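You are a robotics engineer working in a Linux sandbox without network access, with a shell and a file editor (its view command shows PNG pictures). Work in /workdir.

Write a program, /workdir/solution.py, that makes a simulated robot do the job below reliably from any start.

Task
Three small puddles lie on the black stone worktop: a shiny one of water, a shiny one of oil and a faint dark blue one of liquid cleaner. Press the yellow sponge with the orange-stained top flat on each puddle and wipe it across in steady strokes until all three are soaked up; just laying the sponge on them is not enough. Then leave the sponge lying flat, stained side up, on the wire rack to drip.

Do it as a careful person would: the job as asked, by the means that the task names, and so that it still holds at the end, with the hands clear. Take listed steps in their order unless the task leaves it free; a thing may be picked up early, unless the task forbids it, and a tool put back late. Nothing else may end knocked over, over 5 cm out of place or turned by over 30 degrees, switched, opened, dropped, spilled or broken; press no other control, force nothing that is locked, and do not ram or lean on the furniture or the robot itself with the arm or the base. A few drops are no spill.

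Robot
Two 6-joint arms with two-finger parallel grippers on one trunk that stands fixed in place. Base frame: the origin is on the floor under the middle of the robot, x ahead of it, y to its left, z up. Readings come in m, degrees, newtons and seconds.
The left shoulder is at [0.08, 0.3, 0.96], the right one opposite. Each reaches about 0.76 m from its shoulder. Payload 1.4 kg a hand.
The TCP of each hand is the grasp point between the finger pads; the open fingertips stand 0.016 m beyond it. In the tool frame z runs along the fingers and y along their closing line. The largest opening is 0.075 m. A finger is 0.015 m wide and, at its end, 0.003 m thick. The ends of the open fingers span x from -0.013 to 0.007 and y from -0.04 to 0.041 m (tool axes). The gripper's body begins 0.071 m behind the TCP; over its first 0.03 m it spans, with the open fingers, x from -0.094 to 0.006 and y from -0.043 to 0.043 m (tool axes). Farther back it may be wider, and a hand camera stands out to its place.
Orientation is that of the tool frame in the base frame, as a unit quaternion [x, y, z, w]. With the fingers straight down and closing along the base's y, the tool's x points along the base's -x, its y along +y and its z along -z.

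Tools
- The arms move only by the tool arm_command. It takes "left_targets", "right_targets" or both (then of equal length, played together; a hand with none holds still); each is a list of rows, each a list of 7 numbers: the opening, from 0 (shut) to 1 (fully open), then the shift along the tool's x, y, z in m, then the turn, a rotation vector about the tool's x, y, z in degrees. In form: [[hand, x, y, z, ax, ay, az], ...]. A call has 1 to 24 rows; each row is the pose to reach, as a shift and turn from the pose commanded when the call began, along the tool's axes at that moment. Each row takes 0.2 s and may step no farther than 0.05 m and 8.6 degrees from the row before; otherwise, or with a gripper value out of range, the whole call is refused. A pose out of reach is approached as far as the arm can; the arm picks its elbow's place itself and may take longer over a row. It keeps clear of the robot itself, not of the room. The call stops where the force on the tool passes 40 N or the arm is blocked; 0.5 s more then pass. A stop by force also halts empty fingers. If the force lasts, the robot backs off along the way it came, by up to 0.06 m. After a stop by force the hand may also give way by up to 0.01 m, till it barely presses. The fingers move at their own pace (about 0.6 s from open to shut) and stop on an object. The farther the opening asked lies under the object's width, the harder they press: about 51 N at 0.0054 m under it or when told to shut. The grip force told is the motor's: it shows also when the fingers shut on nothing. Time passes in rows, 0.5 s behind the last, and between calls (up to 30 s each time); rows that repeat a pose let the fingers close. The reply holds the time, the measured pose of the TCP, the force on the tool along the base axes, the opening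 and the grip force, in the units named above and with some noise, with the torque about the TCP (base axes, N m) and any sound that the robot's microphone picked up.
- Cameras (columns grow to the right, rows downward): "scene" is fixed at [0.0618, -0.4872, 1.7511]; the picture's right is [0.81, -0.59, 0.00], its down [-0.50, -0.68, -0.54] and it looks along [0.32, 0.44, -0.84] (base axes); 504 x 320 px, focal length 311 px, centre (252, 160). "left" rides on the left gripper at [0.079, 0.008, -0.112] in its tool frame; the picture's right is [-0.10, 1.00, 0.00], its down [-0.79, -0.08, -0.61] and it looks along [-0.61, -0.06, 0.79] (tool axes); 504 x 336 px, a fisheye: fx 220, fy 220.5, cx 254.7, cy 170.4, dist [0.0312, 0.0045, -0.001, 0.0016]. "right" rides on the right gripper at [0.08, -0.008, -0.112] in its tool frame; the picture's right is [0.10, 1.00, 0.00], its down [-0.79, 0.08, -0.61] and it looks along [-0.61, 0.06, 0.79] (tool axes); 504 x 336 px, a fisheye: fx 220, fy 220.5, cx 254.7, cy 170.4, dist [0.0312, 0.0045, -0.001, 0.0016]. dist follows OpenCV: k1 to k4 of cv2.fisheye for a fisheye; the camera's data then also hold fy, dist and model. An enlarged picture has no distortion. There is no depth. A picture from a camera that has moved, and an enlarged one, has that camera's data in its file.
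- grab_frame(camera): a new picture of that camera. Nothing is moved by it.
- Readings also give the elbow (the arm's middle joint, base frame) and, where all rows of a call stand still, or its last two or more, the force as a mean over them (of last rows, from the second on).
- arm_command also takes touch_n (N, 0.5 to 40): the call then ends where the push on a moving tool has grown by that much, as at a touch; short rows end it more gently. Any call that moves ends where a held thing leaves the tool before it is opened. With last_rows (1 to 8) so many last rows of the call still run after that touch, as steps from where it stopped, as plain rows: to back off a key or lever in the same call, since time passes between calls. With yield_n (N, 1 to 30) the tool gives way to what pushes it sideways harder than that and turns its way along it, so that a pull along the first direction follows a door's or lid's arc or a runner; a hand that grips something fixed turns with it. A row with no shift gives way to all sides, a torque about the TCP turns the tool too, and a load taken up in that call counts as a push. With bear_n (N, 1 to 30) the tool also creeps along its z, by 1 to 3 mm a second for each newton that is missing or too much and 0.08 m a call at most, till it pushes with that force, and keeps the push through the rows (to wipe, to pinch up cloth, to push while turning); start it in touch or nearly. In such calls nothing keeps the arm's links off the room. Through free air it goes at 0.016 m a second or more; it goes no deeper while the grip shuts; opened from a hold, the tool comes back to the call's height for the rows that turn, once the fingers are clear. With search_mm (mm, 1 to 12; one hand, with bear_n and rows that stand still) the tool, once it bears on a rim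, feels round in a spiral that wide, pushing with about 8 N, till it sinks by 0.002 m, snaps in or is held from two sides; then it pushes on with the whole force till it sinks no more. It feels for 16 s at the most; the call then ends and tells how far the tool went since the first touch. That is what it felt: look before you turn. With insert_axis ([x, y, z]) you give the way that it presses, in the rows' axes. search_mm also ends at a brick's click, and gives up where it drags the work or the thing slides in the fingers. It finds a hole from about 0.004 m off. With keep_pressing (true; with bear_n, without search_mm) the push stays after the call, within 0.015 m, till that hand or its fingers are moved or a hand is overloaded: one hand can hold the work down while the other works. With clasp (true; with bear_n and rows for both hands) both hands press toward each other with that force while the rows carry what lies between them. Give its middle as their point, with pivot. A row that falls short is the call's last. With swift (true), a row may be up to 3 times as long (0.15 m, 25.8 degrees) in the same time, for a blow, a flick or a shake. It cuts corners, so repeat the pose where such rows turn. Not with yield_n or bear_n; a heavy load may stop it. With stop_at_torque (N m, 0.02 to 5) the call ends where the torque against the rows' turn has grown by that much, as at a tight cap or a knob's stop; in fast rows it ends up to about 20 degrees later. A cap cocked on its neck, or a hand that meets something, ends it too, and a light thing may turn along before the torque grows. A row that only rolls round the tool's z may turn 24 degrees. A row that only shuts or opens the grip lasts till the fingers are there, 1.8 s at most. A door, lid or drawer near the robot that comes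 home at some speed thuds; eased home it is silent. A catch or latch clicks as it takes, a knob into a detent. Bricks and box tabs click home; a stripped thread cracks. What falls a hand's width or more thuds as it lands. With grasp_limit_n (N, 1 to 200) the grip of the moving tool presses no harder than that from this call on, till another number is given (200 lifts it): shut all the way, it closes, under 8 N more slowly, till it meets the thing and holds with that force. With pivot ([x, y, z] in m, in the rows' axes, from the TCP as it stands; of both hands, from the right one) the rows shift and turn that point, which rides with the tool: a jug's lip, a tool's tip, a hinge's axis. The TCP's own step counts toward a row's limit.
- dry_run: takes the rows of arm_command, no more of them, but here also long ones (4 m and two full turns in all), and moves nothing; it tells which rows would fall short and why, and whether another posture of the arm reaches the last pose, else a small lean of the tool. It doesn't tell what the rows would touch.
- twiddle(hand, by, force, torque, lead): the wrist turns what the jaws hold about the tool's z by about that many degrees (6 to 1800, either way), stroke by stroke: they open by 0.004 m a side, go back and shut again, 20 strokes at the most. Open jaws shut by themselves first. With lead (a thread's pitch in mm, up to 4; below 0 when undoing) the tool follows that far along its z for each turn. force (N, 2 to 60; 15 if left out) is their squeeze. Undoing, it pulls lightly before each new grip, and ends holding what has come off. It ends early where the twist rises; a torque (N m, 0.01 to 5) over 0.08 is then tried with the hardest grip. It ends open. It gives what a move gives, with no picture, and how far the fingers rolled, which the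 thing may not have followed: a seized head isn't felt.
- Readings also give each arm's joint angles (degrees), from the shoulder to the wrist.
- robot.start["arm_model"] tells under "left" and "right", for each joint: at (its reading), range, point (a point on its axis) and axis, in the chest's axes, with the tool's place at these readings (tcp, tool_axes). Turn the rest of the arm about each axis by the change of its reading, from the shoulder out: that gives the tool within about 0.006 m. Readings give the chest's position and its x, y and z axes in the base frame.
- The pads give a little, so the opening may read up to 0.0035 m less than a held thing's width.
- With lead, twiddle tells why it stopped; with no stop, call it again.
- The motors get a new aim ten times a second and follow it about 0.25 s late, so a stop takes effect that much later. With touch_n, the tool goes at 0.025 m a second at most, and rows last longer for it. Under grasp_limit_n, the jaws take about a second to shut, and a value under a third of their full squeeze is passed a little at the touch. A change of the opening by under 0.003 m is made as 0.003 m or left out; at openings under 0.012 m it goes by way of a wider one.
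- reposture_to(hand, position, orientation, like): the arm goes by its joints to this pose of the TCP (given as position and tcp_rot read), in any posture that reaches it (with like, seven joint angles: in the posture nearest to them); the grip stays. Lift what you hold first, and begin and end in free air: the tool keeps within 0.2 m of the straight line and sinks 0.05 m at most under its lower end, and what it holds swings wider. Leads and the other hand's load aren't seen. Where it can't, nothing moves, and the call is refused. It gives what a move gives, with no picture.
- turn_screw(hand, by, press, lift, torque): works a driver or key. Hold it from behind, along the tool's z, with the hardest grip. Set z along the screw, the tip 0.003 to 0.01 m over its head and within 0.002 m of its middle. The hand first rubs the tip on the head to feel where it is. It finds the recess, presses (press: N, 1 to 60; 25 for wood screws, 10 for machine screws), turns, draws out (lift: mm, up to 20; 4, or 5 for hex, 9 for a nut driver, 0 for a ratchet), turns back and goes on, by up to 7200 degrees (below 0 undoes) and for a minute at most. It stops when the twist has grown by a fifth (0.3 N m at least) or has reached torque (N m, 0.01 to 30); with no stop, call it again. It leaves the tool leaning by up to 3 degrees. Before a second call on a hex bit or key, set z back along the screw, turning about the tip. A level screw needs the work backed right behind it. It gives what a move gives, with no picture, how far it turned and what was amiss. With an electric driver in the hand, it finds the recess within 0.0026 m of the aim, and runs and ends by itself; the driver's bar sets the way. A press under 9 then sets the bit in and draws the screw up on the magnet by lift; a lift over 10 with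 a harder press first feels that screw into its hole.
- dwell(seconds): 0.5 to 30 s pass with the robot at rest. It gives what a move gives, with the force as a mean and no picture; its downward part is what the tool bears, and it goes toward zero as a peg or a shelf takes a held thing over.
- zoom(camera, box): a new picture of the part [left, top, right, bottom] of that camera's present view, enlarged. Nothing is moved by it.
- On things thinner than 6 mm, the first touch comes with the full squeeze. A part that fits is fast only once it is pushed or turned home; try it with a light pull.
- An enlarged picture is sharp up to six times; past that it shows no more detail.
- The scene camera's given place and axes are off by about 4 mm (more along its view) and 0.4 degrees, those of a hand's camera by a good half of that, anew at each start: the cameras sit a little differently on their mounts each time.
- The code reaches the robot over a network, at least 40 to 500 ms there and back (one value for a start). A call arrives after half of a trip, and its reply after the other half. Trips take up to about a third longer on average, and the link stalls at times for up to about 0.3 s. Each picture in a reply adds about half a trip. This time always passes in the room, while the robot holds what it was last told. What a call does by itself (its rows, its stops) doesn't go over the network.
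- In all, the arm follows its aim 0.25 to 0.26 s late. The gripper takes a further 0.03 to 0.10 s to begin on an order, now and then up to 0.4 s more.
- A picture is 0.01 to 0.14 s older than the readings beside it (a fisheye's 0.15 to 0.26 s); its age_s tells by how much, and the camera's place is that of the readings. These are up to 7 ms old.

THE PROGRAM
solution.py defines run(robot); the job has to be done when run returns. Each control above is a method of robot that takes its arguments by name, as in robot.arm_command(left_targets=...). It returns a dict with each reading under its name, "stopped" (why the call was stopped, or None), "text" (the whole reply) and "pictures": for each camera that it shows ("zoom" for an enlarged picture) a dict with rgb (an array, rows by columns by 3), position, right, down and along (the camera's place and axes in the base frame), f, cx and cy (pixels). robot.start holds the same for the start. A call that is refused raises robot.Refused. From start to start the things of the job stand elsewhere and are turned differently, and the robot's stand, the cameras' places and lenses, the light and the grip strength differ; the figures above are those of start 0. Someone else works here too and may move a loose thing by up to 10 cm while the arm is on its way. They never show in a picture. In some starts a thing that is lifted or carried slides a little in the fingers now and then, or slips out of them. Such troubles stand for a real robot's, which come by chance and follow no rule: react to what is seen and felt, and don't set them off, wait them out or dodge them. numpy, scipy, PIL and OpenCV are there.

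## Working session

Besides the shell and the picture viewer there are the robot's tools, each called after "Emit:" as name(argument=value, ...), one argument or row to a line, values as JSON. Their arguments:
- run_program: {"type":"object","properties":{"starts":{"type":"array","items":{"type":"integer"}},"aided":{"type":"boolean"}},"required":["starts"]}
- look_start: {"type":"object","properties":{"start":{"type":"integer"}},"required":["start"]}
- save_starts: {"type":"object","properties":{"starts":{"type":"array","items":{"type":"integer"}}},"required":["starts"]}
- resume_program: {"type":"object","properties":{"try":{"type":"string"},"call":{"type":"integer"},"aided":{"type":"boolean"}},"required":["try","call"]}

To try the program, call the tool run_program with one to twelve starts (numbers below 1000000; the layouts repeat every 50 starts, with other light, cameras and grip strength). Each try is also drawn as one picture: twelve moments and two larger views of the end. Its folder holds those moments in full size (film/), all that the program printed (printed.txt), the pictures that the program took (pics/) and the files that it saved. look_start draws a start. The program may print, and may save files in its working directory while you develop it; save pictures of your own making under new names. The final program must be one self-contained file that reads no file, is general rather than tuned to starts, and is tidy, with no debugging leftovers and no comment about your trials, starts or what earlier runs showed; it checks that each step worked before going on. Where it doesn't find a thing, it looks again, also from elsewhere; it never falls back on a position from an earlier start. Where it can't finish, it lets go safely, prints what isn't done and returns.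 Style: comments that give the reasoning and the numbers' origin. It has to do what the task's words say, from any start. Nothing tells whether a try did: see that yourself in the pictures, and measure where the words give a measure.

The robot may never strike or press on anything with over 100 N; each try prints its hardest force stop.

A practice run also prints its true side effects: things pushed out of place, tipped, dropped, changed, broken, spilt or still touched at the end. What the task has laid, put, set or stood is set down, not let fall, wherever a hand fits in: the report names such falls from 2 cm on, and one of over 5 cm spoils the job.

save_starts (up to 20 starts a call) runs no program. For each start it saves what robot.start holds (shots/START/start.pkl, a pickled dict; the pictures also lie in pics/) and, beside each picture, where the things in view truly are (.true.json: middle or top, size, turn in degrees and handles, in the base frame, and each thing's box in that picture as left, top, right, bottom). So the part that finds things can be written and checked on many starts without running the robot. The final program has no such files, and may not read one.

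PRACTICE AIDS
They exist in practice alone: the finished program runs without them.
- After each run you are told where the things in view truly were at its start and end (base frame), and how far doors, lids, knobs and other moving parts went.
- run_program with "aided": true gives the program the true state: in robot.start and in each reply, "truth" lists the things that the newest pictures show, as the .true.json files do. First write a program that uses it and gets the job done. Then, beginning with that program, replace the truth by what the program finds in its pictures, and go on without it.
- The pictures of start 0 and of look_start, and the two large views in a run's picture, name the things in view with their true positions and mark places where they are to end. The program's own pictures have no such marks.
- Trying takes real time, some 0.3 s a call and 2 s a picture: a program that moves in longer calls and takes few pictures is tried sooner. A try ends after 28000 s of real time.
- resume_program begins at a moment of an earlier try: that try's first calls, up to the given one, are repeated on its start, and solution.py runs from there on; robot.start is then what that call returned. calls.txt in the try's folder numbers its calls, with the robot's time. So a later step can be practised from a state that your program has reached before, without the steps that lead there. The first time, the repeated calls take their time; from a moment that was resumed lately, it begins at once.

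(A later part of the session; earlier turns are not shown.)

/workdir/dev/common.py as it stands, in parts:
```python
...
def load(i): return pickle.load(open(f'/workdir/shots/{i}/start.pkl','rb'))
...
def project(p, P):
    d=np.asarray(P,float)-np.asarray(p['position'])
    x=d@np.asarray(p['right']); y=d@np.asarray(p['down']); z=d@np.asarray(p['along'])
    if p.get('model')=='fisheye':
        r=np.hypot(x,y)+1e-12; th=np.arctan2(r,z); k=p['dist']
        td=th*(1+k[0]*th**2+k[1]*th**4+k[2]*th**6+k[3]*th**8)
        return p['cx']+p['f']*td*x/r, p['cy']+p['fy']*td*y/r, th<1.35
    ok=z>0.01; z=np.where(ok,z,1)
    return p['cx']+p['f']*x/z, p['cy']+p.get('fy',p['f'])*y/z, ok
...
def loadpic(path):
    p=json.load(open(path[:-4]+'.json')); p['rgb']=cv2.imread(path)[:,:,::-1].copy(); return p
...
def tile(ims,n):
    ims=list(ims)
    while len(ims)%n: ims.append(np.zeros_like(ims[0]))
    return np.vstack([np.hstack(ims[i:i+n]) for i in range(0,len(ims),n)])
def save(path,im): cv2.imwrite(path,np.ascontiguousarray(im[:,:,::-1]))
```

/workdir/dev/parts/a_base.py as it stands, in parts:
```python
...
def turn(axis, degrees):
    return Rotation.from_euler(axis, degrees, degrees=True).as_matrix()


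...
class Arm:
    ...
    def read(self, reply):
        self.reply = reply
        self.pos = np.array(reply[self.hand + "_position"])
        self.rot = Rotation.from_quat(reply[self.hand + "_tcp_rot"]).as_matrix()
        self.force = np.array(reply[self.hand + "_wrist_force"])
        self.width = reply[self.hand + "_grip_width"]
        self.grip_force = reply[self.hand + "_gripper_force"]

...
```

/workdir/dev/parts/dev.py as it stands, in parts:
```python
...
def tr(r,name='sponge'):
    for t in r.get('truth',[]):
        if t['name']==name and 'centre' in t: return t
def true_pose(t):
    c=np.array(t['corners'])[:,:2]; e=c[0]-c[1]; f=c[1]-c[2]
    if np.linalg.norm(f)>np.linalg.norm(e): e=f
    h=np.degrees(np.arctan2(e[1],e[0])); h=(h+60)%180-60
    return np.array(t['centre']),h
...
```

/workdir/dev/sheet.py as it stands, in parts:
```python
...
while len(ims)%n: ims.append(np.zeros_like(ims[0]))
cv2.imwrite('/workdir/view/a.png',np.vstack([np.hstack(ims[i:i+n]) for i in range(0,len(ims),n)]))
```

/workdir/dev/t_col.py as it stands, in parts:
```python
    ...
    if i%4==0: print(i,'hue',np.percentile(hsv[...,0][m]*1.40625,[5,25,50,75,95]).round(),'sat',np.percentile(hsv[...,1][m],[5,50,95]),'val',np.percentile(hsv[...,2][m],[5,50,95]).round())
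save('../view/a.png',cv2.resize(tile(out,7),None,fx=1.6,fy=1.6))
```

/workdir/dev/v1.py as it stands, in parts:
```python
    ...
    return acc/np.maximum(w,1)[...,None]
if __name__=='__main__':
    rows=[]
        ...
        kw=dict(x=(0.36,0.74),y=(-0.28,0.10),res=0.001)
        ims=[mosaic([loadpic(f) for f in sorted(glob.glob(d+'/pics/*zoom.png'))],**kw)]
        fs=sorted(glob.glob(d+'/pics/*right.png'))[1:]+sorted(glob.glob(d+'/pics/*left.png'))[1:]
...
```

Emit:
run_program(
  starts=[100,102,103,105,106,108,109,113,116,117,120,125],
  aided=true,
)

```text
start 100: the program ran to its end; ended at 21 s after 26 calls; force stops 0; side effects: none; picture: runs/010_start100/film.png
truly, at the start (base frame, m): sponge middle [0.587, -0.041, 0.917]; drying rack top [0.593, 0.171, 0.918], turned 179.0 degrees; drying rack middle [0.593, 0.171, 0.909], turned 179.0 degrees
truly, at the end (base frame, m): sponge middle [0.588, -0.04, 0.917]; drying rack top [0.593, 0.171, 0.918], turned 179.0 degrees; top left island unit drawer middle [0.567, -0.04, 0.769], slid to 0.0 (shut 0.0, open 0.475); empty portion cup middle [0.71, -0.205, 0.917], turned -90.0 degrees; drying rack middle [0.593, 0.171, 0.909], turned 179.0 degrees; empty portion cup middle [0.795, -0.22, 0.917], turned -90.0 degrees; cup of orange wash middle [0.729, -0.332, 0.917], turned -90.0 degrees; second left island unit drawer middle [0.567, -0.04, 0.628], slid to 0.0 (shut 0.0, open 0.475); cup of rose wash middle [0.85, -0.316, 0.917], turned -90.0 degrees; cup with dried pink paint middle [0.82, -0.384, 0.917], turned -90.0 degrees
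truly, parts that move: top left island unit drawer slides from 0 (shut) to 475 (open) mm: 0 at the start, 0 to 0 on the way, 0 at the end; second left island unit drawer slides from 0 (shut) to 475 (open) mm: 0 at the start, 0 to 0 on the way, 0 at the end

start 102: the program ran to its end; ended at 22 s after 26 calls; force stops 0; side effects: none; picture: runs/010_start102/film.png
truly, at the start (base frame, m): sponge middle [0.569, -0.039, 0.917]; drying rack top [0.6, 0.16, 0.918], turned 0.0 degrees; drying rack middle [0.6, 0.16, 0.909], turned 0.0 degrees
truly, at the end (base frame, m): sponge middle [0.569, -0.039, 0.917]; drying rack top [0.6, 0.16, 0.918], turned 0.0 degrees; top left island unit drawer middle [0.567, -0.04, 0.769], slid to 0.0 (shut 0.0, open 0.475); drying rack middle [0.6, 0.16, 0.909], turned 0.0 degrees; empty portion cup middle [0.71, -0.205, 0.917], turned -90.0 degrees; empty portion cup middle [0.795, -0.22, 0.917], turned -90.0 degrees; second left island unit drawer middle [0.567, -0.04, 0.628], slid to 0.0 (shut 0.0, open 0.475); cup of orange wash middle [0.729, -0.332, 0.917], turned -90.0 degrees; cup of rose wash middle [0.85, -0.316, 0.917], turned -90.0 degrees; cup with dried pink paint middle [0.82, -0.384, 0.917], turned -90.0 degrees
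truly, parts that move: top left island unit drawer slides from 0 (shut) to 475 (open) mm: 0 at the start, 0 to 0 on the way, 0 at the end; second left island unit drawer slides from 0 (shut) to 475 (open) mm: 0 at the start, 0 to 0 on the way, 0 at the end

start 103: the program ran to its end; ended at 32 s after 28 calls; force stops 0; side effects: none; picture: runs/010_start103/film.png
truly, at the start (base frame, m): sponge middle [0.646, -0.085, 0.917]; drying rack top [0.65, 0.11, 0.918], turned 0.0 degrees; drying rack middle [0.65, 0.11, 0.909], turned 0.0 degrees; top left island unit drawer middle [0.617, -0.09, 0.769], slid to 0.0 (shut 0.0, open 0.475)
truly, at the end (base frame, m): sponge middle [0.646, -0.085, 0.917]; drying rack top [0.65, 0.11, 0.918], turned 0.0 degrees; top left island unit drawer middle [0.617, -0.09, 0.769], slid to 0.0 (shut 0.0, open 0.475); drying rack middle [0.65, 0.11, 0.909], turned 0.0 degrees; empty portion cup middle [0.76, -0.255, 0.917], turned -90.0 degrees; empty portion cup middle [0.845, -0.27, 0.917], turned -90.0 degrees; second left island unit drawer middle [0.617, -0.09, 0.628], slid to 0.0 (shut 0.0, open 0.475); cup of orange wash middle [0.779, -0.382, 0.917], turned -90.0 degrees; cup of rose wash middle [0.9, -0.366, 0.917], turned -90.0 degrees; cup with dried pink paint middle [0.87, -0.434, 0.917], turned -90.0 degrees
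truly, parts that move: top left island unit drawer slides from 0 (shut) to 475 (open) mm: 0 at the start, 0 to 0 on the way, 0 at the end; second left island unit drawer slides from 0 (shut) to 475 (open) mm: 0 at the start, 0 to 0 on the way, 0 at the end

start 105: the program ran to its end; ended at 24 s after 28 calls; force stops 0; side effects: none; picture: runs/010_start105/film.png
truly, at the start (base frame, m): sponge middle [0.653, -0.09, 0.917]; drying rack top [0.65, 0.11, 0.918], turned 0.0 degrees; drying rack middle [0.65, 0.11, 0.909], turned 0.0 degrees; top left island unit drawer middle [0.617, -0.09, 0.769], slid to 0.0 (shut 0.0, open 0.475)
truly, at the end (base frame, m): sponge middle [0.653, -0.09, 0.917]; drying rack top [0.65, 0.11, 0.918], turned 0.0 degrees; top left island unit drawer middle [0.617, -0.09, 0.769], slid to 0.0 (shut 0.0, open 0.475); drying rack middle [0.65, 0.11, 0.909], turned 0.0 degrees; empty portion cup middle [0.76, -0.255, 0.917], turned -90.0 degrees; empty portion cup middle [0.845, -0.27, 0.917], turned -90.0 degrees; second left island unit drawer middle [0.617, -0.09, 0.628], slid to 0.0 (shut 0.0, open 0.475); cup of orange wash middle [0.779, -0.382, 0.917], turned -90.0 degrees; cup of rose wash middle [0.9, -0.366, 0.917], turned -90.0 degrees; cup with dried pink paint middle [0.87, -0.434, 0.917], turned -90.0 degrees
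truly, parts that move: top left island unit drawer slides from 0 (shut) to 475 (open) mm: 0 at the start, 0 to 0 on the way, 0 at the end; second left island unit drawer slides from 0 (shut) to 475 (open) mm: 0 at the start, 0 to 0 on the way, 0 at the end

start 106: the program ran to its end; ended at 22 s after 26 calls; force stops 0; side effects: none; picture: runs/010_start106/film.png
truly, at the start (base frame, m): sponge middle [0.563, -0.037, 0.917]; drying rack top [0.599, 0.177, 0.918], turned 5.0 degrees; drying rack middle [0.599, 0.177, 0.909], turned 5.0 degrees
truly, at the end (base frame, m): sponge middle [0.563, -0.037, 0.917]; drying rack top [0.599, 0.177, 0.918], turned 5.0 degrees; top left island unit drawer middle [0.567, -0.04, 0.769], slid to 0.0 (shut 0.0, open 0.475); empty portion cup middle [0.71, -0.205, 0.917], turned -90.0 degrees; drying rack middle [0.599, 0.177, 0.909], turned 5.0 degrees; empty portion cup middle [0.795, -0.22, 0.917], turned -90.0 degrees; second left island unit drawer middle [0.567, -0.04, 0.628], slid to 0.0 (shut 0.0, open 0.475); cup of orange wash middle [0.729, -0.332, 0.917], turned -90.0 degrees; cup of rose wash middle [0.85, -0.316, 0.917], turned -90.0 degrees; cup with dried pink paint middle [0.82, -0.384, 0.917], turned -90.0 degrees
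truly, parts that move: top left island unit drawer slides from 0 (shut) to 475 (open) mm: 0 at the start, 0 to 0 on the way, 0 at the end; second left island unit drawer slides from 0 (shut) to 475 (open) mm: 0 at the start, 0 to 0 on the way, 0 at the end

start 108: the program ran to its end; ended at 23 s after 28 calls; force stops 0; side effects: none; picture: runs/010_start108/film.png
truly, at the start (base frame, m): sponge middle [0.622, -0.083, 0.917]; drying rack top [0.65, 0.11, 0.918], turned 0.0 degrees; drying rack middle [0.65, 0.11, 0.909], turned 0.0 degrees; top left island unit drawer middle [0.617, -0.09, 0.769], slid to 0.0 (shut 0.0, open 0.475)
truly, at the end (base frame, m): sponge middle [0.622, -0.083, 0.917]; drying rack top [0.65, 0.11, 0.918], turned 0.0 degrees; top left island unit drawer middle [0.617, -0.09, 0.769], slid to 0.0 (shut 0.0, open 0.475); drying rack middle [0.65, 0.11, 0.909], turned 0.0 degrees; empty portion cup middle [0.76, -0.255, 0.917], turned -90.0 degrees; empty portion cup middle [0.845, -0.27, 0.917], turned -90.0 degrees; second left island unit drawer middle [0.617, -0.09, 0.628], slid to 0.0 (shut 0.0, open 0.475); cup of orange wash middle [0.779, -0.382, 0.917], turned -90.0 degrees; cup of rose wash middle [0.9, -0.366, 0.917], turned -90.0 degrees; cup with dried pink paint middle [0.87, -0.434, 0.917], turned -90.0 degrees
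truly, parts that move: top left island unit drawer slides from 0 (shut) to 475 (open) mm: 0 at the start, 0 to 0 on the way, 0 at the end; second left island unit drawer slides from 0 (shut) to 475 (open) mm: 0 at the start, 0 to 0 on the way, 0 at the end

start 109: the program ran to its end; ended at 19 s after 26 calls; force stops 0; side effects: none; picture: runs/010_start109/film.png
truly, at the start (base frame, m): sponge middle [0.601, -0.08, 0.917]; drying rack top [0.6, 0.11, 0.918], turned 0.0 degrees; drying rack middle [0.6, 0.11, 0.909], turned 0.0 degrees
truly, at the end (base frame, m): sponge middle [0.601, -0.08, 0.917]; drying rack top [0.6, 0.11, 0.918], turned 0.0 degrees; drying rack middle [0.6, 0.11, 0.909], turned 0.0 degrees; top left island unit drawer middle [0.567, -0.09, 0.769], slid to 0.0 (shut 0.0, open 0.475); empty portion cup middle [0.71, -0.255, 0.917], turned -90.0 degrees; empty portion cup middle [0.795, -0.27, 0.917], turned -90.0 degrees; second left island unit drawer middle [0.567, -0.09, 0.628], slid to 0.0 (shut 0.0, open 0.475); cup of orange wash middle [0.729, -0.382, 0.917], turned -90.0 degrees; cup of rose wash middle [0.85, -0.366, 0.917], turned -90.0 degrees; cup with dried pink paint middle [0.82, -0.434, 0.917], turned -90.0 degrees
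truly, parts that move: top left island unit drawer slides from 0 (shut) to 475 (open) mm: 0 at the start, 0 to 0 on the way, 0 at the end; second left island unit drawer slides from 0 (shut) to 475 (open) mm: 0 at the start, 0 to 0 on the way, 0 at the end

start 113: the program ran to its end; ended at 29 s after 26 calls; force stops 0; side effects: none; picture: runs/010_start113/film.png
truly, at the start (base frame, m): sponge middle [0.572, -0.091, 0.917]; drying rack top [0.6, 0.11, 0.918], turned 0.0 degrees; drying rack middle [0.6, 0.11, 0.909], turned 0.0 degrees
truly, at the end (base frame, m): sponge middle [0.572, -0.091, 0.917]; drying rack top [0.6, 0.11, 0.918], turned 0.0 degrees; top left island unit drawer middle [0.567, -0.09, 0.769], slid to 0.0 (shut 0.0, open 0.475); drying rack middle [0.6, 0.11, 0.909], turned 0.0 degrees; empty portion cup middle [0.71, -0.255, 0.917], turned -90.0 degrees; empty portion cup middle [0.795, -0.27, 0.917], turned -90.0 degrees; second left island unit drawer middle [0.567, -0.09, 0.628], slid to 0.0 (shut 0.0, open 0.475); cup of orange wash middle [0.729, -0.382, 0.917], turned -90.0 degrees; cup of rose wash middle [0.85, -0.366, 0.917], turned -90.0 degrees; cup with dried pink paint middle [0.82, -0.434, 0.917], turned -90.0 degrees
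truly, parts that move: top left island unit drawer slides from 0 (shut) to 475 (open) mm: 0 at the start, 0 to 0 on the way, 0 at the end; second left island unit drawer slides from 0 (shut) to 475 (open) mm: 0 at the start, 0 to 0 on the way, 0 at the end

start 116: the program ran to its end; ended at 25 s after 28 calls; force stops 0; side effects: none; picture: runs/010_start116/film.png
truly, at the start (base frame, m): sponge middle [0.652, -0.085, 0.917]; drying rack top [0.65, 0.11, 0.918], turned 0.0 degrees; drying rack middle [0.65, 0.11, 0.909], turned 0.0 degrees; top left island unit drawer middle [0.617, -0.09, 0.769], slid to 0.0 (shut 0.0, open 0.475)
truly, at the end (base frame, m): sponge middle [0.652, -0.085, 0.917]; drying rack top [0.65, 0.11, 0.918], turned 0.0 degrees; empty portion cup middle [0.76, -0.255, 0.917], turned -90.0 degrees; top left island unit drawer middle [0.617, -0.09, 0.769], slid to 0.0 (shut 0.0, open 0.475); drying rack middle [0.65, 0.11, 0.909], turned 0.0 degrees; empty portion cup middle [0.845, -0.27, 0.917], turned -90.0 degrees; cup of orange wash middle [0.779, -0.382, 0.917], turned -90.0 degrees; second left island unit drawer middle [0.617, -0.09, 0.628], slid to 0.0 (shut 0.0, open 0.475); cup of rose wash middle [0.9, -0.366, 0.917], turned -90.0 degrees; cup with dried pink paint middle [0.87, -0.434, 0.917], turned -90.0 degrees; plastic pipette middle [0.931, -0.482, 0.906], turned -91.0 degrees
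truly, parts that move: top left island unit drawer slides from 0 (shut) to 475 (open) mm: 0 at the start, 0 to 0 on the way, 0 at the end; second left island unit drawer slides from 0 (shut) to 475 (open) mm: 0 at the start, 0 to 0 on the way, 0 at the end

start 117: the program ran to its end; ended at 30 s after 28 calls; force stops 0; side effects: none; picture: runs/010_start117/film.png
truly, at the start (base frame, m): sponge middle [0.594, 0.06, 0.917]; drying rack top [0.59, 0.264, 0.918], turned 0.0 degrees; drying rack middle [0.59, 0.264, 0.909], turned 0.0 degrees; middle island unit drawer middle [0.567, -0.55, 0.768], slid to 0.0 (shut 0.0, open 0.475); top left island unit drawer middle [0.567, 0.06, 0.769], slid to 0.0 (shut 0.0, open 0.475)
truly, at the end (base frame, m): sponge middle [0.594, 0.06, 0.917]; drying rack top [0.59, 0.264, 0.918], turned 0.0 degrees; top left island unit drawer middle [0.567, 0.06, 0.769], slid to 0.0 (shut 0.0, open 0.475); drying rack middle [0.59, 0.264, 0.909], turned 0.0 degrees; empty portion cup middle [0.71, -0.105, 0.917], turned -90.0 degrees; empty portion cup middle [0.795, -0.12, 0.917], turned -90.0 degrees; cup of orange wash middle [0.729, -0.232, 0.917], turned -90.0 degrees; second left island unit drawer middle [0.567, 0.06, 0.628], slid to 0.0 (shut 0.0, open 0.475); cup of rose wash middle [0.85, -0.216, 0.917], turned -90.0 degrees; cup with dried pink paint middle [0.82, -0.284, 0.917], turned -90.0 degrees; middle island unit drawer middle [0.567, -0.55, 0.768], slid to 0.0 (shut 0.0, open 0.475)
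truly, parts that move: middle island unit drawer slides from 0 (shut) to 475 (open) mm: 0 at the start, 0 to 0 on the way, 0 at the end; top left island unit drawer slides from 0 (shut) to 475 (open) mm: 0 at the start, 0 to 0 on the way, 0 at the end; second left island unit drawer slides from 0 (shut) to 475 (open) mm: 0 at the start, 0 to 0 on the way, 0 at the end

start 120: the program ran to its end; ended at 18 s after 26 calls; force stops 0; side effects: none; picture: runs/010_start120/film.png
truly, at the start (base frame, m): sponge middle [0.602, -0.037, 0.917]; drying rack top [0.6, 0.16, 0.918], turned 0.0 degrees; drying rack middle [0.6, 0.16, 0.909], turned 0.0 degrees
truly, at the end (base frame, m): sponge middle [0.602, -0.037, 0.917]; drying rack top [0.6, 0.16, 0.918], turned 0.0 degrees; top left island unit drawer middle [0.567, -0.04, 0.769], slid to 0.0 (shut 0.0, open 0.475); drying rack middle [0.6, 0.16, 0.909], turned 0.0 degrees; empty portion cup middle [0.71, -0.205, 0.917], turned -90.0 degrees; empty portion cup middle [0.795, -0.22, 0.917], turned -90.0 degrees; cup of orange wash middle [0.729, -0.332, 0.917], turned -90.0 degrees; second left island unit drawer middle [0.567, -0.04, 0.628], slid to 0.0 (shut 0.0, open 0.475); cup of rose wash middle [0.85, -0.316, 0.917], turned -90.0 degrees; cup with dried pink paint middle [0.82, -0.384, 0.917], turned -90.0 degrees
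truly, parts that move: top left island unit drawer slides from 0 (shut) to 475 (open) mm: 0 at the start, 0 to 0 on the way, 0 at the end; second left island unit drawer slides from 0 (shut) to 475 (open) mm: 0 at the start, 0 to 0 on the way, 0 at the end

start 125: the program ran to its end; ended at 20 s after 26 calls; force stops 0; side effects: none; picture: runs/010_start125/film.png
truly, at the start (base frame, m): sponge middle [0.598, -0.046, 0.917]; drying rack top [0.6, 0.16, 0.918], turned 0.0 degrees; drying rack middle [0.6, 0.16, 0.909], turned 0.0 degrees
truly, at the end (base frame, m): sponge middle [0.598, -0.046, 0.917]; drying rack top [0.6, 0.16, 0.918], turned 0.0 degrees; top left island unit drawer middle [0.567, -0.04, 0.769], slid to 0.0 (shut 0.0, open 0.475); empty portion cup middle [0.71, -0.205, 0.917], turned -90.0 degrees; drying rack middle [0.6, 0.16, 0.909], turned 0.0 degrees; empty portion cup middle [0.795, -0.22, 0.917], turned -90.0 degrees; cup of orange wash middle [0.729, -0.332, 0.917], turned -90.0 degrees; second left island unit drawer middle [0.567, -0.04, 0.628], slid to 0.0 (shut 0.0, open 0.475); cup of rose wash middle [0.85, -0.316, 0.917], turned -90.0 degrees; cup with dried pink paint middle [0.82, -0.384, 0.917], turned -90.0 degrees
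truly, parts that move: top left island unit drawer slides from 0 (shut) to 475 (open) mm: 0 at the start, 0 to 0 on the way, 0 at the end; second left island unit drawer slides from 0 (shut) to 475 (open) mm: 0 at the start, 0 to 0 on the way, 0 at the end
```

```bash
cd /workdir/dev
ls ../runs/010_start100/pics ../runs/010_start100; python3 - <<'EOF'
import glob,cv2,numpy as np
ims=[]
for d in sorted(glob.glob('/workdir/runs/010*')):
    z=sorted(glob.glob(d+'/pics/*zoom.png'))[-3:-1]
    for f in z:
        im=cv2.imread(f); s=min(260/im.shape[1],200/im.shape[0]); im=cv2.resize(im,None,fx=s,fy=s,interpolation=cv2.INTER_AREA)
        o=np.zeros((200,260,3),np.uint8); o[:im.shape[0],:im.shape[1]]=im; cv2.putText(o,d[-3:],(3,14),0,0.5,(0,255,255),1); ims.append(o)
cv2.imwrite('/workdir/view/a.png',np.vstack([np.hstack(ims[i:i+6]) for i in range(0,24,6)]))
EOF
```

```text
../runs/010_start100:
calls.txt
film
film.png
log.json
pics
printed.txt
solution.py

../runs/010_start100/pics:
000_left.json
000_left.png
000_right.json
000_right.png
000_scene.json
000_scene.png
004_scene.json
004_scene.png
005_zoom.json
005_zoom.png
006_zoom.json
006_zoom.png
007_zoom.json
007_zoom.png
008_zoom.json
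008_zoom.png
009_zoom.json
009_zoom.png
010_zoom.json
010_zoom.png
014_right.json
014_right.png
015_zoom.json
015_zoom.png
016_zoom.json
016_zoom.png
018_right.json
018_right.png
019_zoom.json
019_zoom.png
020_zoom.json
020_zoom.png
021_scene.json
021_scene.png
023_right.json
023_right.png
024_zoom.json
024_zoom.png
026_right.json
026_right.png
027_zoom.json
027_zoom.png
028_zoom.json
028_zoom.png
```

View /workdir/view/a.png

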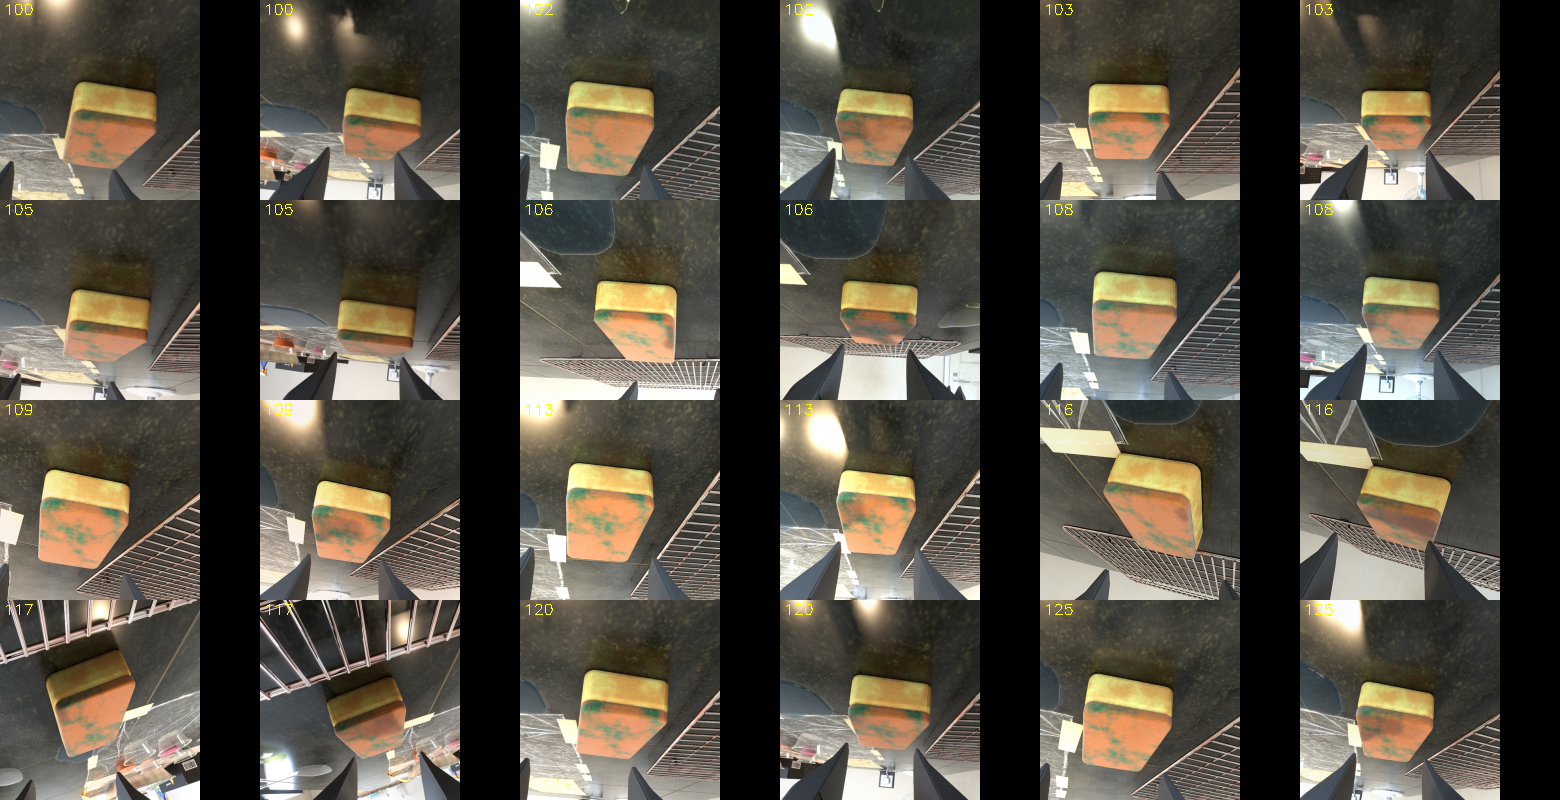

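```bash
cd /workdir/dev; cat > parts/b_sponge.py <<'EOF'


SPONGE = np.array([0.090, 0.060, 0.031])


def ground_point(picture, pixel, height):
    """Where the ray through a pixel of an undistorted picture meets a level plane."""
    ray = (np.asarray(picture["along"])
           + np.asarray(picture["right"]) * (pixel[0] - picture["cx"]) / picture["f"]
           + np.asarray(picture["down"]) * (pixel[1] - picture["cy"]) / picture["f"])
    return picture["position"] + ray * (height - picture["position"][2]) / min(ray[2], -1e-3)


def sponge_shape(size=SPONGE, radius=0.006, bevel=0.002):
    arcs = [(sx * (size[0] / 2 - radius + (radius - inset) * np.cos(a)),
             sy * (size[1] / 2 - radius + (radius - inset) * np.sin(a)),
             sz * (size[2] / 2 - bevel + inset))
            for sx in (-1, 1) for sy in (-1, 1) for sz in (-1, 1)
            for inset in (0, bevel) for a in np.radians([0, 30, 60, 90])]
    return np.array(arcs)


def warm_mask(rgb, blur):
    red, green, blue = np.moveaxis(cv2.GaussianBlur(rgb.astype(np.float32), (0, 0), blur), -1, 0)
    chroma = np.maximum(red, green) - blue
    return chroma, (chroma > 0.40 * red) & (chroma > 30) & (red > 0.75 * green)


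def sponge_mask(picture, centre):
    px = picture["f"] / ((centre - picture["position"]) @ picture["along"])
    chroma, warm = warm_mask(picture["rgb"], max(0.6, 0.0004 * px))
    u, v = project(picture, centre)
    rows, cols = np.indices(warm.shape)
    near = np.hypot(cols - u, rows - v) < 0.045 * px
    if (warm & near).sum() < 0.0005 * px**2:
        return None
    mask = warm & (chroma > 0.45 * np.percentile(chroma[warm & near], 70))
    disc = lambda size: cv2.getStructuringElement(cv2.MORPH_ELLIPSE, (int(size * px) | 1,) * 2)
    mask = cv2.morphologyEx(mask.astype(np.uint8), cv2.MORPH_OPEN, disc(0.002))
    mask = ndimage.binary_fill_holes(cv2.morphologyEx(mask, cv2.MORPH_CLOSE, disc(0.007)))
    labels, count = ndimage.label(cv2.morphologyEx(mask.astype(np.uint8), cv2.MORPH_OPEN, disc(0.008)))
    if count == 0:
        return None
    return labels == 1 + np.argmax(ndimage.sum(near, labels, np.arange(1, count + 1)))


def outline(picture, points):
    return cv2.convexHull(project(picture, points).astype(np.float32))[:, 0].astype(float)


def filled(shape, polygon):
    return cv2.fillConvexPoly(np.zeros(shape, np.uint8), np.round((polygon - 0.5) * 16).astype(np.int32), 1, shift=4) > 0


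def fit_box(picture, mask, centre, rot, spread, size=SPONGE):
    shape = sponge_shape(size)
    px = picture["f"] / ((centre - picture["position"]) @ picture["along"])
    edge = max(cv2.findContours(mask.astype(np.uint8), cv2.RETR_EXTERNAL, cv2.CHAIN_APPROX_NONE)[0], key=len)[:, 0]
    edge = edge[np.all((edge > 0) & (edge < np.array(mask.shape[::-1]) - 1), axis=1)] + 0.5
    edge = edge[np.linspace(0, len(edge) - 1, 120).astype(int)]

    def pose(x):
        x = x * spread
        return centre + x[:3], Rotation.from_rotvec(x[3:], degrees=True).as_matrix() @ rot

    def misfit(x):
        c, r = pose(x)
        hull = outline(picture, c + shape @ r.T)
        normal = (np.roll(hull, -1, 0) - hull)[:, ::-1] * [1, -1]
        normal /= np.linalg.norm(normal, axis=1, keepdims=True) + 1e-9
        gap = ((edge @ normal.T - np.sum(hull * normal, 1)).max(1) + 0.5) / px
        return np.r_[gap / 0.001, 0.5 * x]

    x = np.full(6, 1e-3)
    for scale in (4.0, 0.7):
        x = least_squares(lambda x: misfit(x - 10), x + 10, loss="cauchy", f_scale=scale, diff_step=1e-3, max_nfev=30).x - 10
    c, r = pose(x)
    model = filled(mask.shape, outline(picture, c + shape @ r.T))
    return c, r, (model & mask).sum() / (model | mask).sum()
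EOF
cat > t_fit.py <<'EOF'
import glob,json,time
from common import loadpic,tile,save
for f in ['a_base','dev','b_sponge']: exec(open(f'parts/{f}.py').read())
def LP(f):
    p=loadpic(f)
    for k in ('position','right','down','along'): p[k]=np.array(p[k])
    return p
def draw(p,m,c,r,tag):
    im=p['rgb'].copy(); cv2.drawContours(im,cv2.findContours(m.astype(np.uint8),0,1)[0],-1,(255,0,255),1)
    cv2.polylines(im,[np.round(outline(p,c+sponge_shape()@r.T)-0.5).astype(np.int32)],True,(0,255,255),1)
    ys,xs=np.nonzero(m); im=im[max(0,ys.min()-15):ys.max()+15,max(0,xs.min()-15):xs.max()+15]
    s=min(260/im.shape[1],220/im.shape[0]); im=cv2.resize(im,None,fx=s,fy=s,interpolation=cv2.INTER_AREA)
    o=np.zeros((220,260,3),np.uint8); o[:im.shape[0],:im.shape[1]]=im; cv2.putText(o,tag,(3,14),0,0.5,(255,255,0),1); return o
if __name__=='__main__':
  ims=[]
  for d in sorted(glob.glob('../runs/010*')):
    log=json.load(open(d+'/log.json')); c,h=true_pose(tr(log))
    z=sorted(glob.glob(d+'/pics/*zoom.png'))
    s=d[-3:]
    for f in z[-3:-1]:
        p=LP(f); m=sponge_mask(p,c); t=time.time()
        c2,r2,iou=fit_box(p,m,c,turn('z',h),np.array([.02,.02,.01,4,4,8]))
        s+=f" | d={np.round(1000*(c2-c),1)} r={np.round(Rotation.from_matrix(turn('z',h).T@r2).as_rotvec(degrees=True),1)} iou={iou:.2f}"
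        ims.append(draw(p,m,c2,r2,d[-3:]))
    p=LP(z[2]); uv=project(p,c)
    for f in z[:6]:
        p=LP(f); uv=project(p,c)
        if 70<uv[0]<p['rgb'].shape[1]-70 and 50<uv[1]<p['rgb'].shape[0]-50:
            m=sponge_mask(p,c); c2,r2,iou=fit_box(p,m,c,turn('z',h),np.array([.02,.02,.0005,.1,.1,20]))
            s+=f" || d={np.round(1000*(c2-c)[:2],1)} r={np.round(Rotation.from_matrix(turn('z',h).T@r2).as_rotvec(degrees=True)[2],1)} iou={iou:.2f}"; ims.append(draw(p,m,c2,r2,d[-3:])); break
    else: ims.append(np.zeros_like(ims[0]))
    print(s,round(time.time()-t,2))
  save('../view/a.png',tile(ims,6))
EOF
python3 t_fit.py
```

```text
100 | d=[-9.6  7.3 19.1] r=[ 2.3 -0.9  0. ] iou=0.96 | d=[-6.4  9.4 14.3] r=[ 1.5 -1.2 -3.7] iou=0.93 || d=[11.4 18.4] r=0.4 iou=0.96 0.08
102 | d=[-5.6  2.4  6.7] r=[ 0.2 10.8  1. ] iou=0.88 | d=[-1.6  1.1  4. ] r=[-2.   9.5 -1.7] iou=0.89 || d=[ 13.5 -33.1] r=0.5 iou=0.96 0.08
103 | d=[-2.5 -2.5  6.7] r=[-3.7 -0.1  3.6] iou=0.94 | d=[ 0.3 -2.4  5.6] r=[-3.6 -0.   3.2] iou=0.93 || d=[-34.1 -31.1] r=0.7 iou=0.98 0.09
105 | d=[-4.4  4.   6.8] r=[4.1 9.8 5.3] iou=0.93 | d=[-2.4 -1.2  4.5] r=[-0.7  8.8 -5.5] iou=0.89 || d=[-22.5 -22.5] r=-0.4 iou=0.97 0.09
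106 | d=[ 2.  -7.5  2. ] r=[-2.1  6.2 -0. ] iou=0.89 | d=[  1.7  -2.7 -11.7] r=[-1.4 19.5  1. ] iou=0.78 || d=[ 32.8 -21.4] r=0.7 iou=0.98 0.08
108 | d=[ 29.8  12.5 -27.6] r=[-5.2  6.8  4.5] iou=0.65 | d=[ 17.8  14.4 -22.6] r=[ 0.3 13.3 13.4] iou=0.73 || d=[15.4  7.6] r=-1.9 iou=0.97 0.09
109 | d=[-0.7  0.7 -0.2] r=[ 2.5 -2.3 -4.9] iou=0.91 | d=[-4.3  0.3  1.9] r=[ 3.3 -0.3 -4. ] iou=0.90 || d=[ 32.9 -27.4] r=-1.6 iou=0.97 0.09
113 | d=[10.6  2.1 -9.9] r=[-5.6 -9.9 -5.6] iou=0.91 | d=[-4.4 -2.8  4.4] r=[0.2 1.8 0.2] iou=0.88 0.07
116 | d=[ -7.5 -10.2   5. ] r=[ 1.  -0.5  0.4] iou=0.95 | d=[ 4.8  1.5 -1.9] r=[ -9.8  -5.  -14.4] iou=0.85 || d=[-30.8 -47.7] r=-1.3 iou=0.98 0.1
117 | d=[ 0.6 10.5 -3.5] r=[  6.1 -13.5   4.7] iou=0.92 | d=[-0.6  8.1 -4.5] r=[  6.5 -12.   -3.9] iou=0.90 || d=[-30.3 -45.3] r=0.1 iou=0.96 0.09
120 | d=[-11.9   2.8   9.4] r=[ 1.8 -0.4  0.8] iou=0.92 | d=[-11.1   3.6   6.9] r=[ 1.7 -0.1  0.3] iou=0.92 || d=[-25.1 -43. ] r=1.0 iou=0.98 0.08
125 | d=[-8.3 -0.7  8.2] r=[ 3.3  0.9 -1.4] iou=0.93 | d=[-6.7  0.2  5.6] r=[ 2.5  0.9 -1.6] iou=0.92 || d=[-50.6 -49.6] r=1.6 iou=0.97 0.08
```

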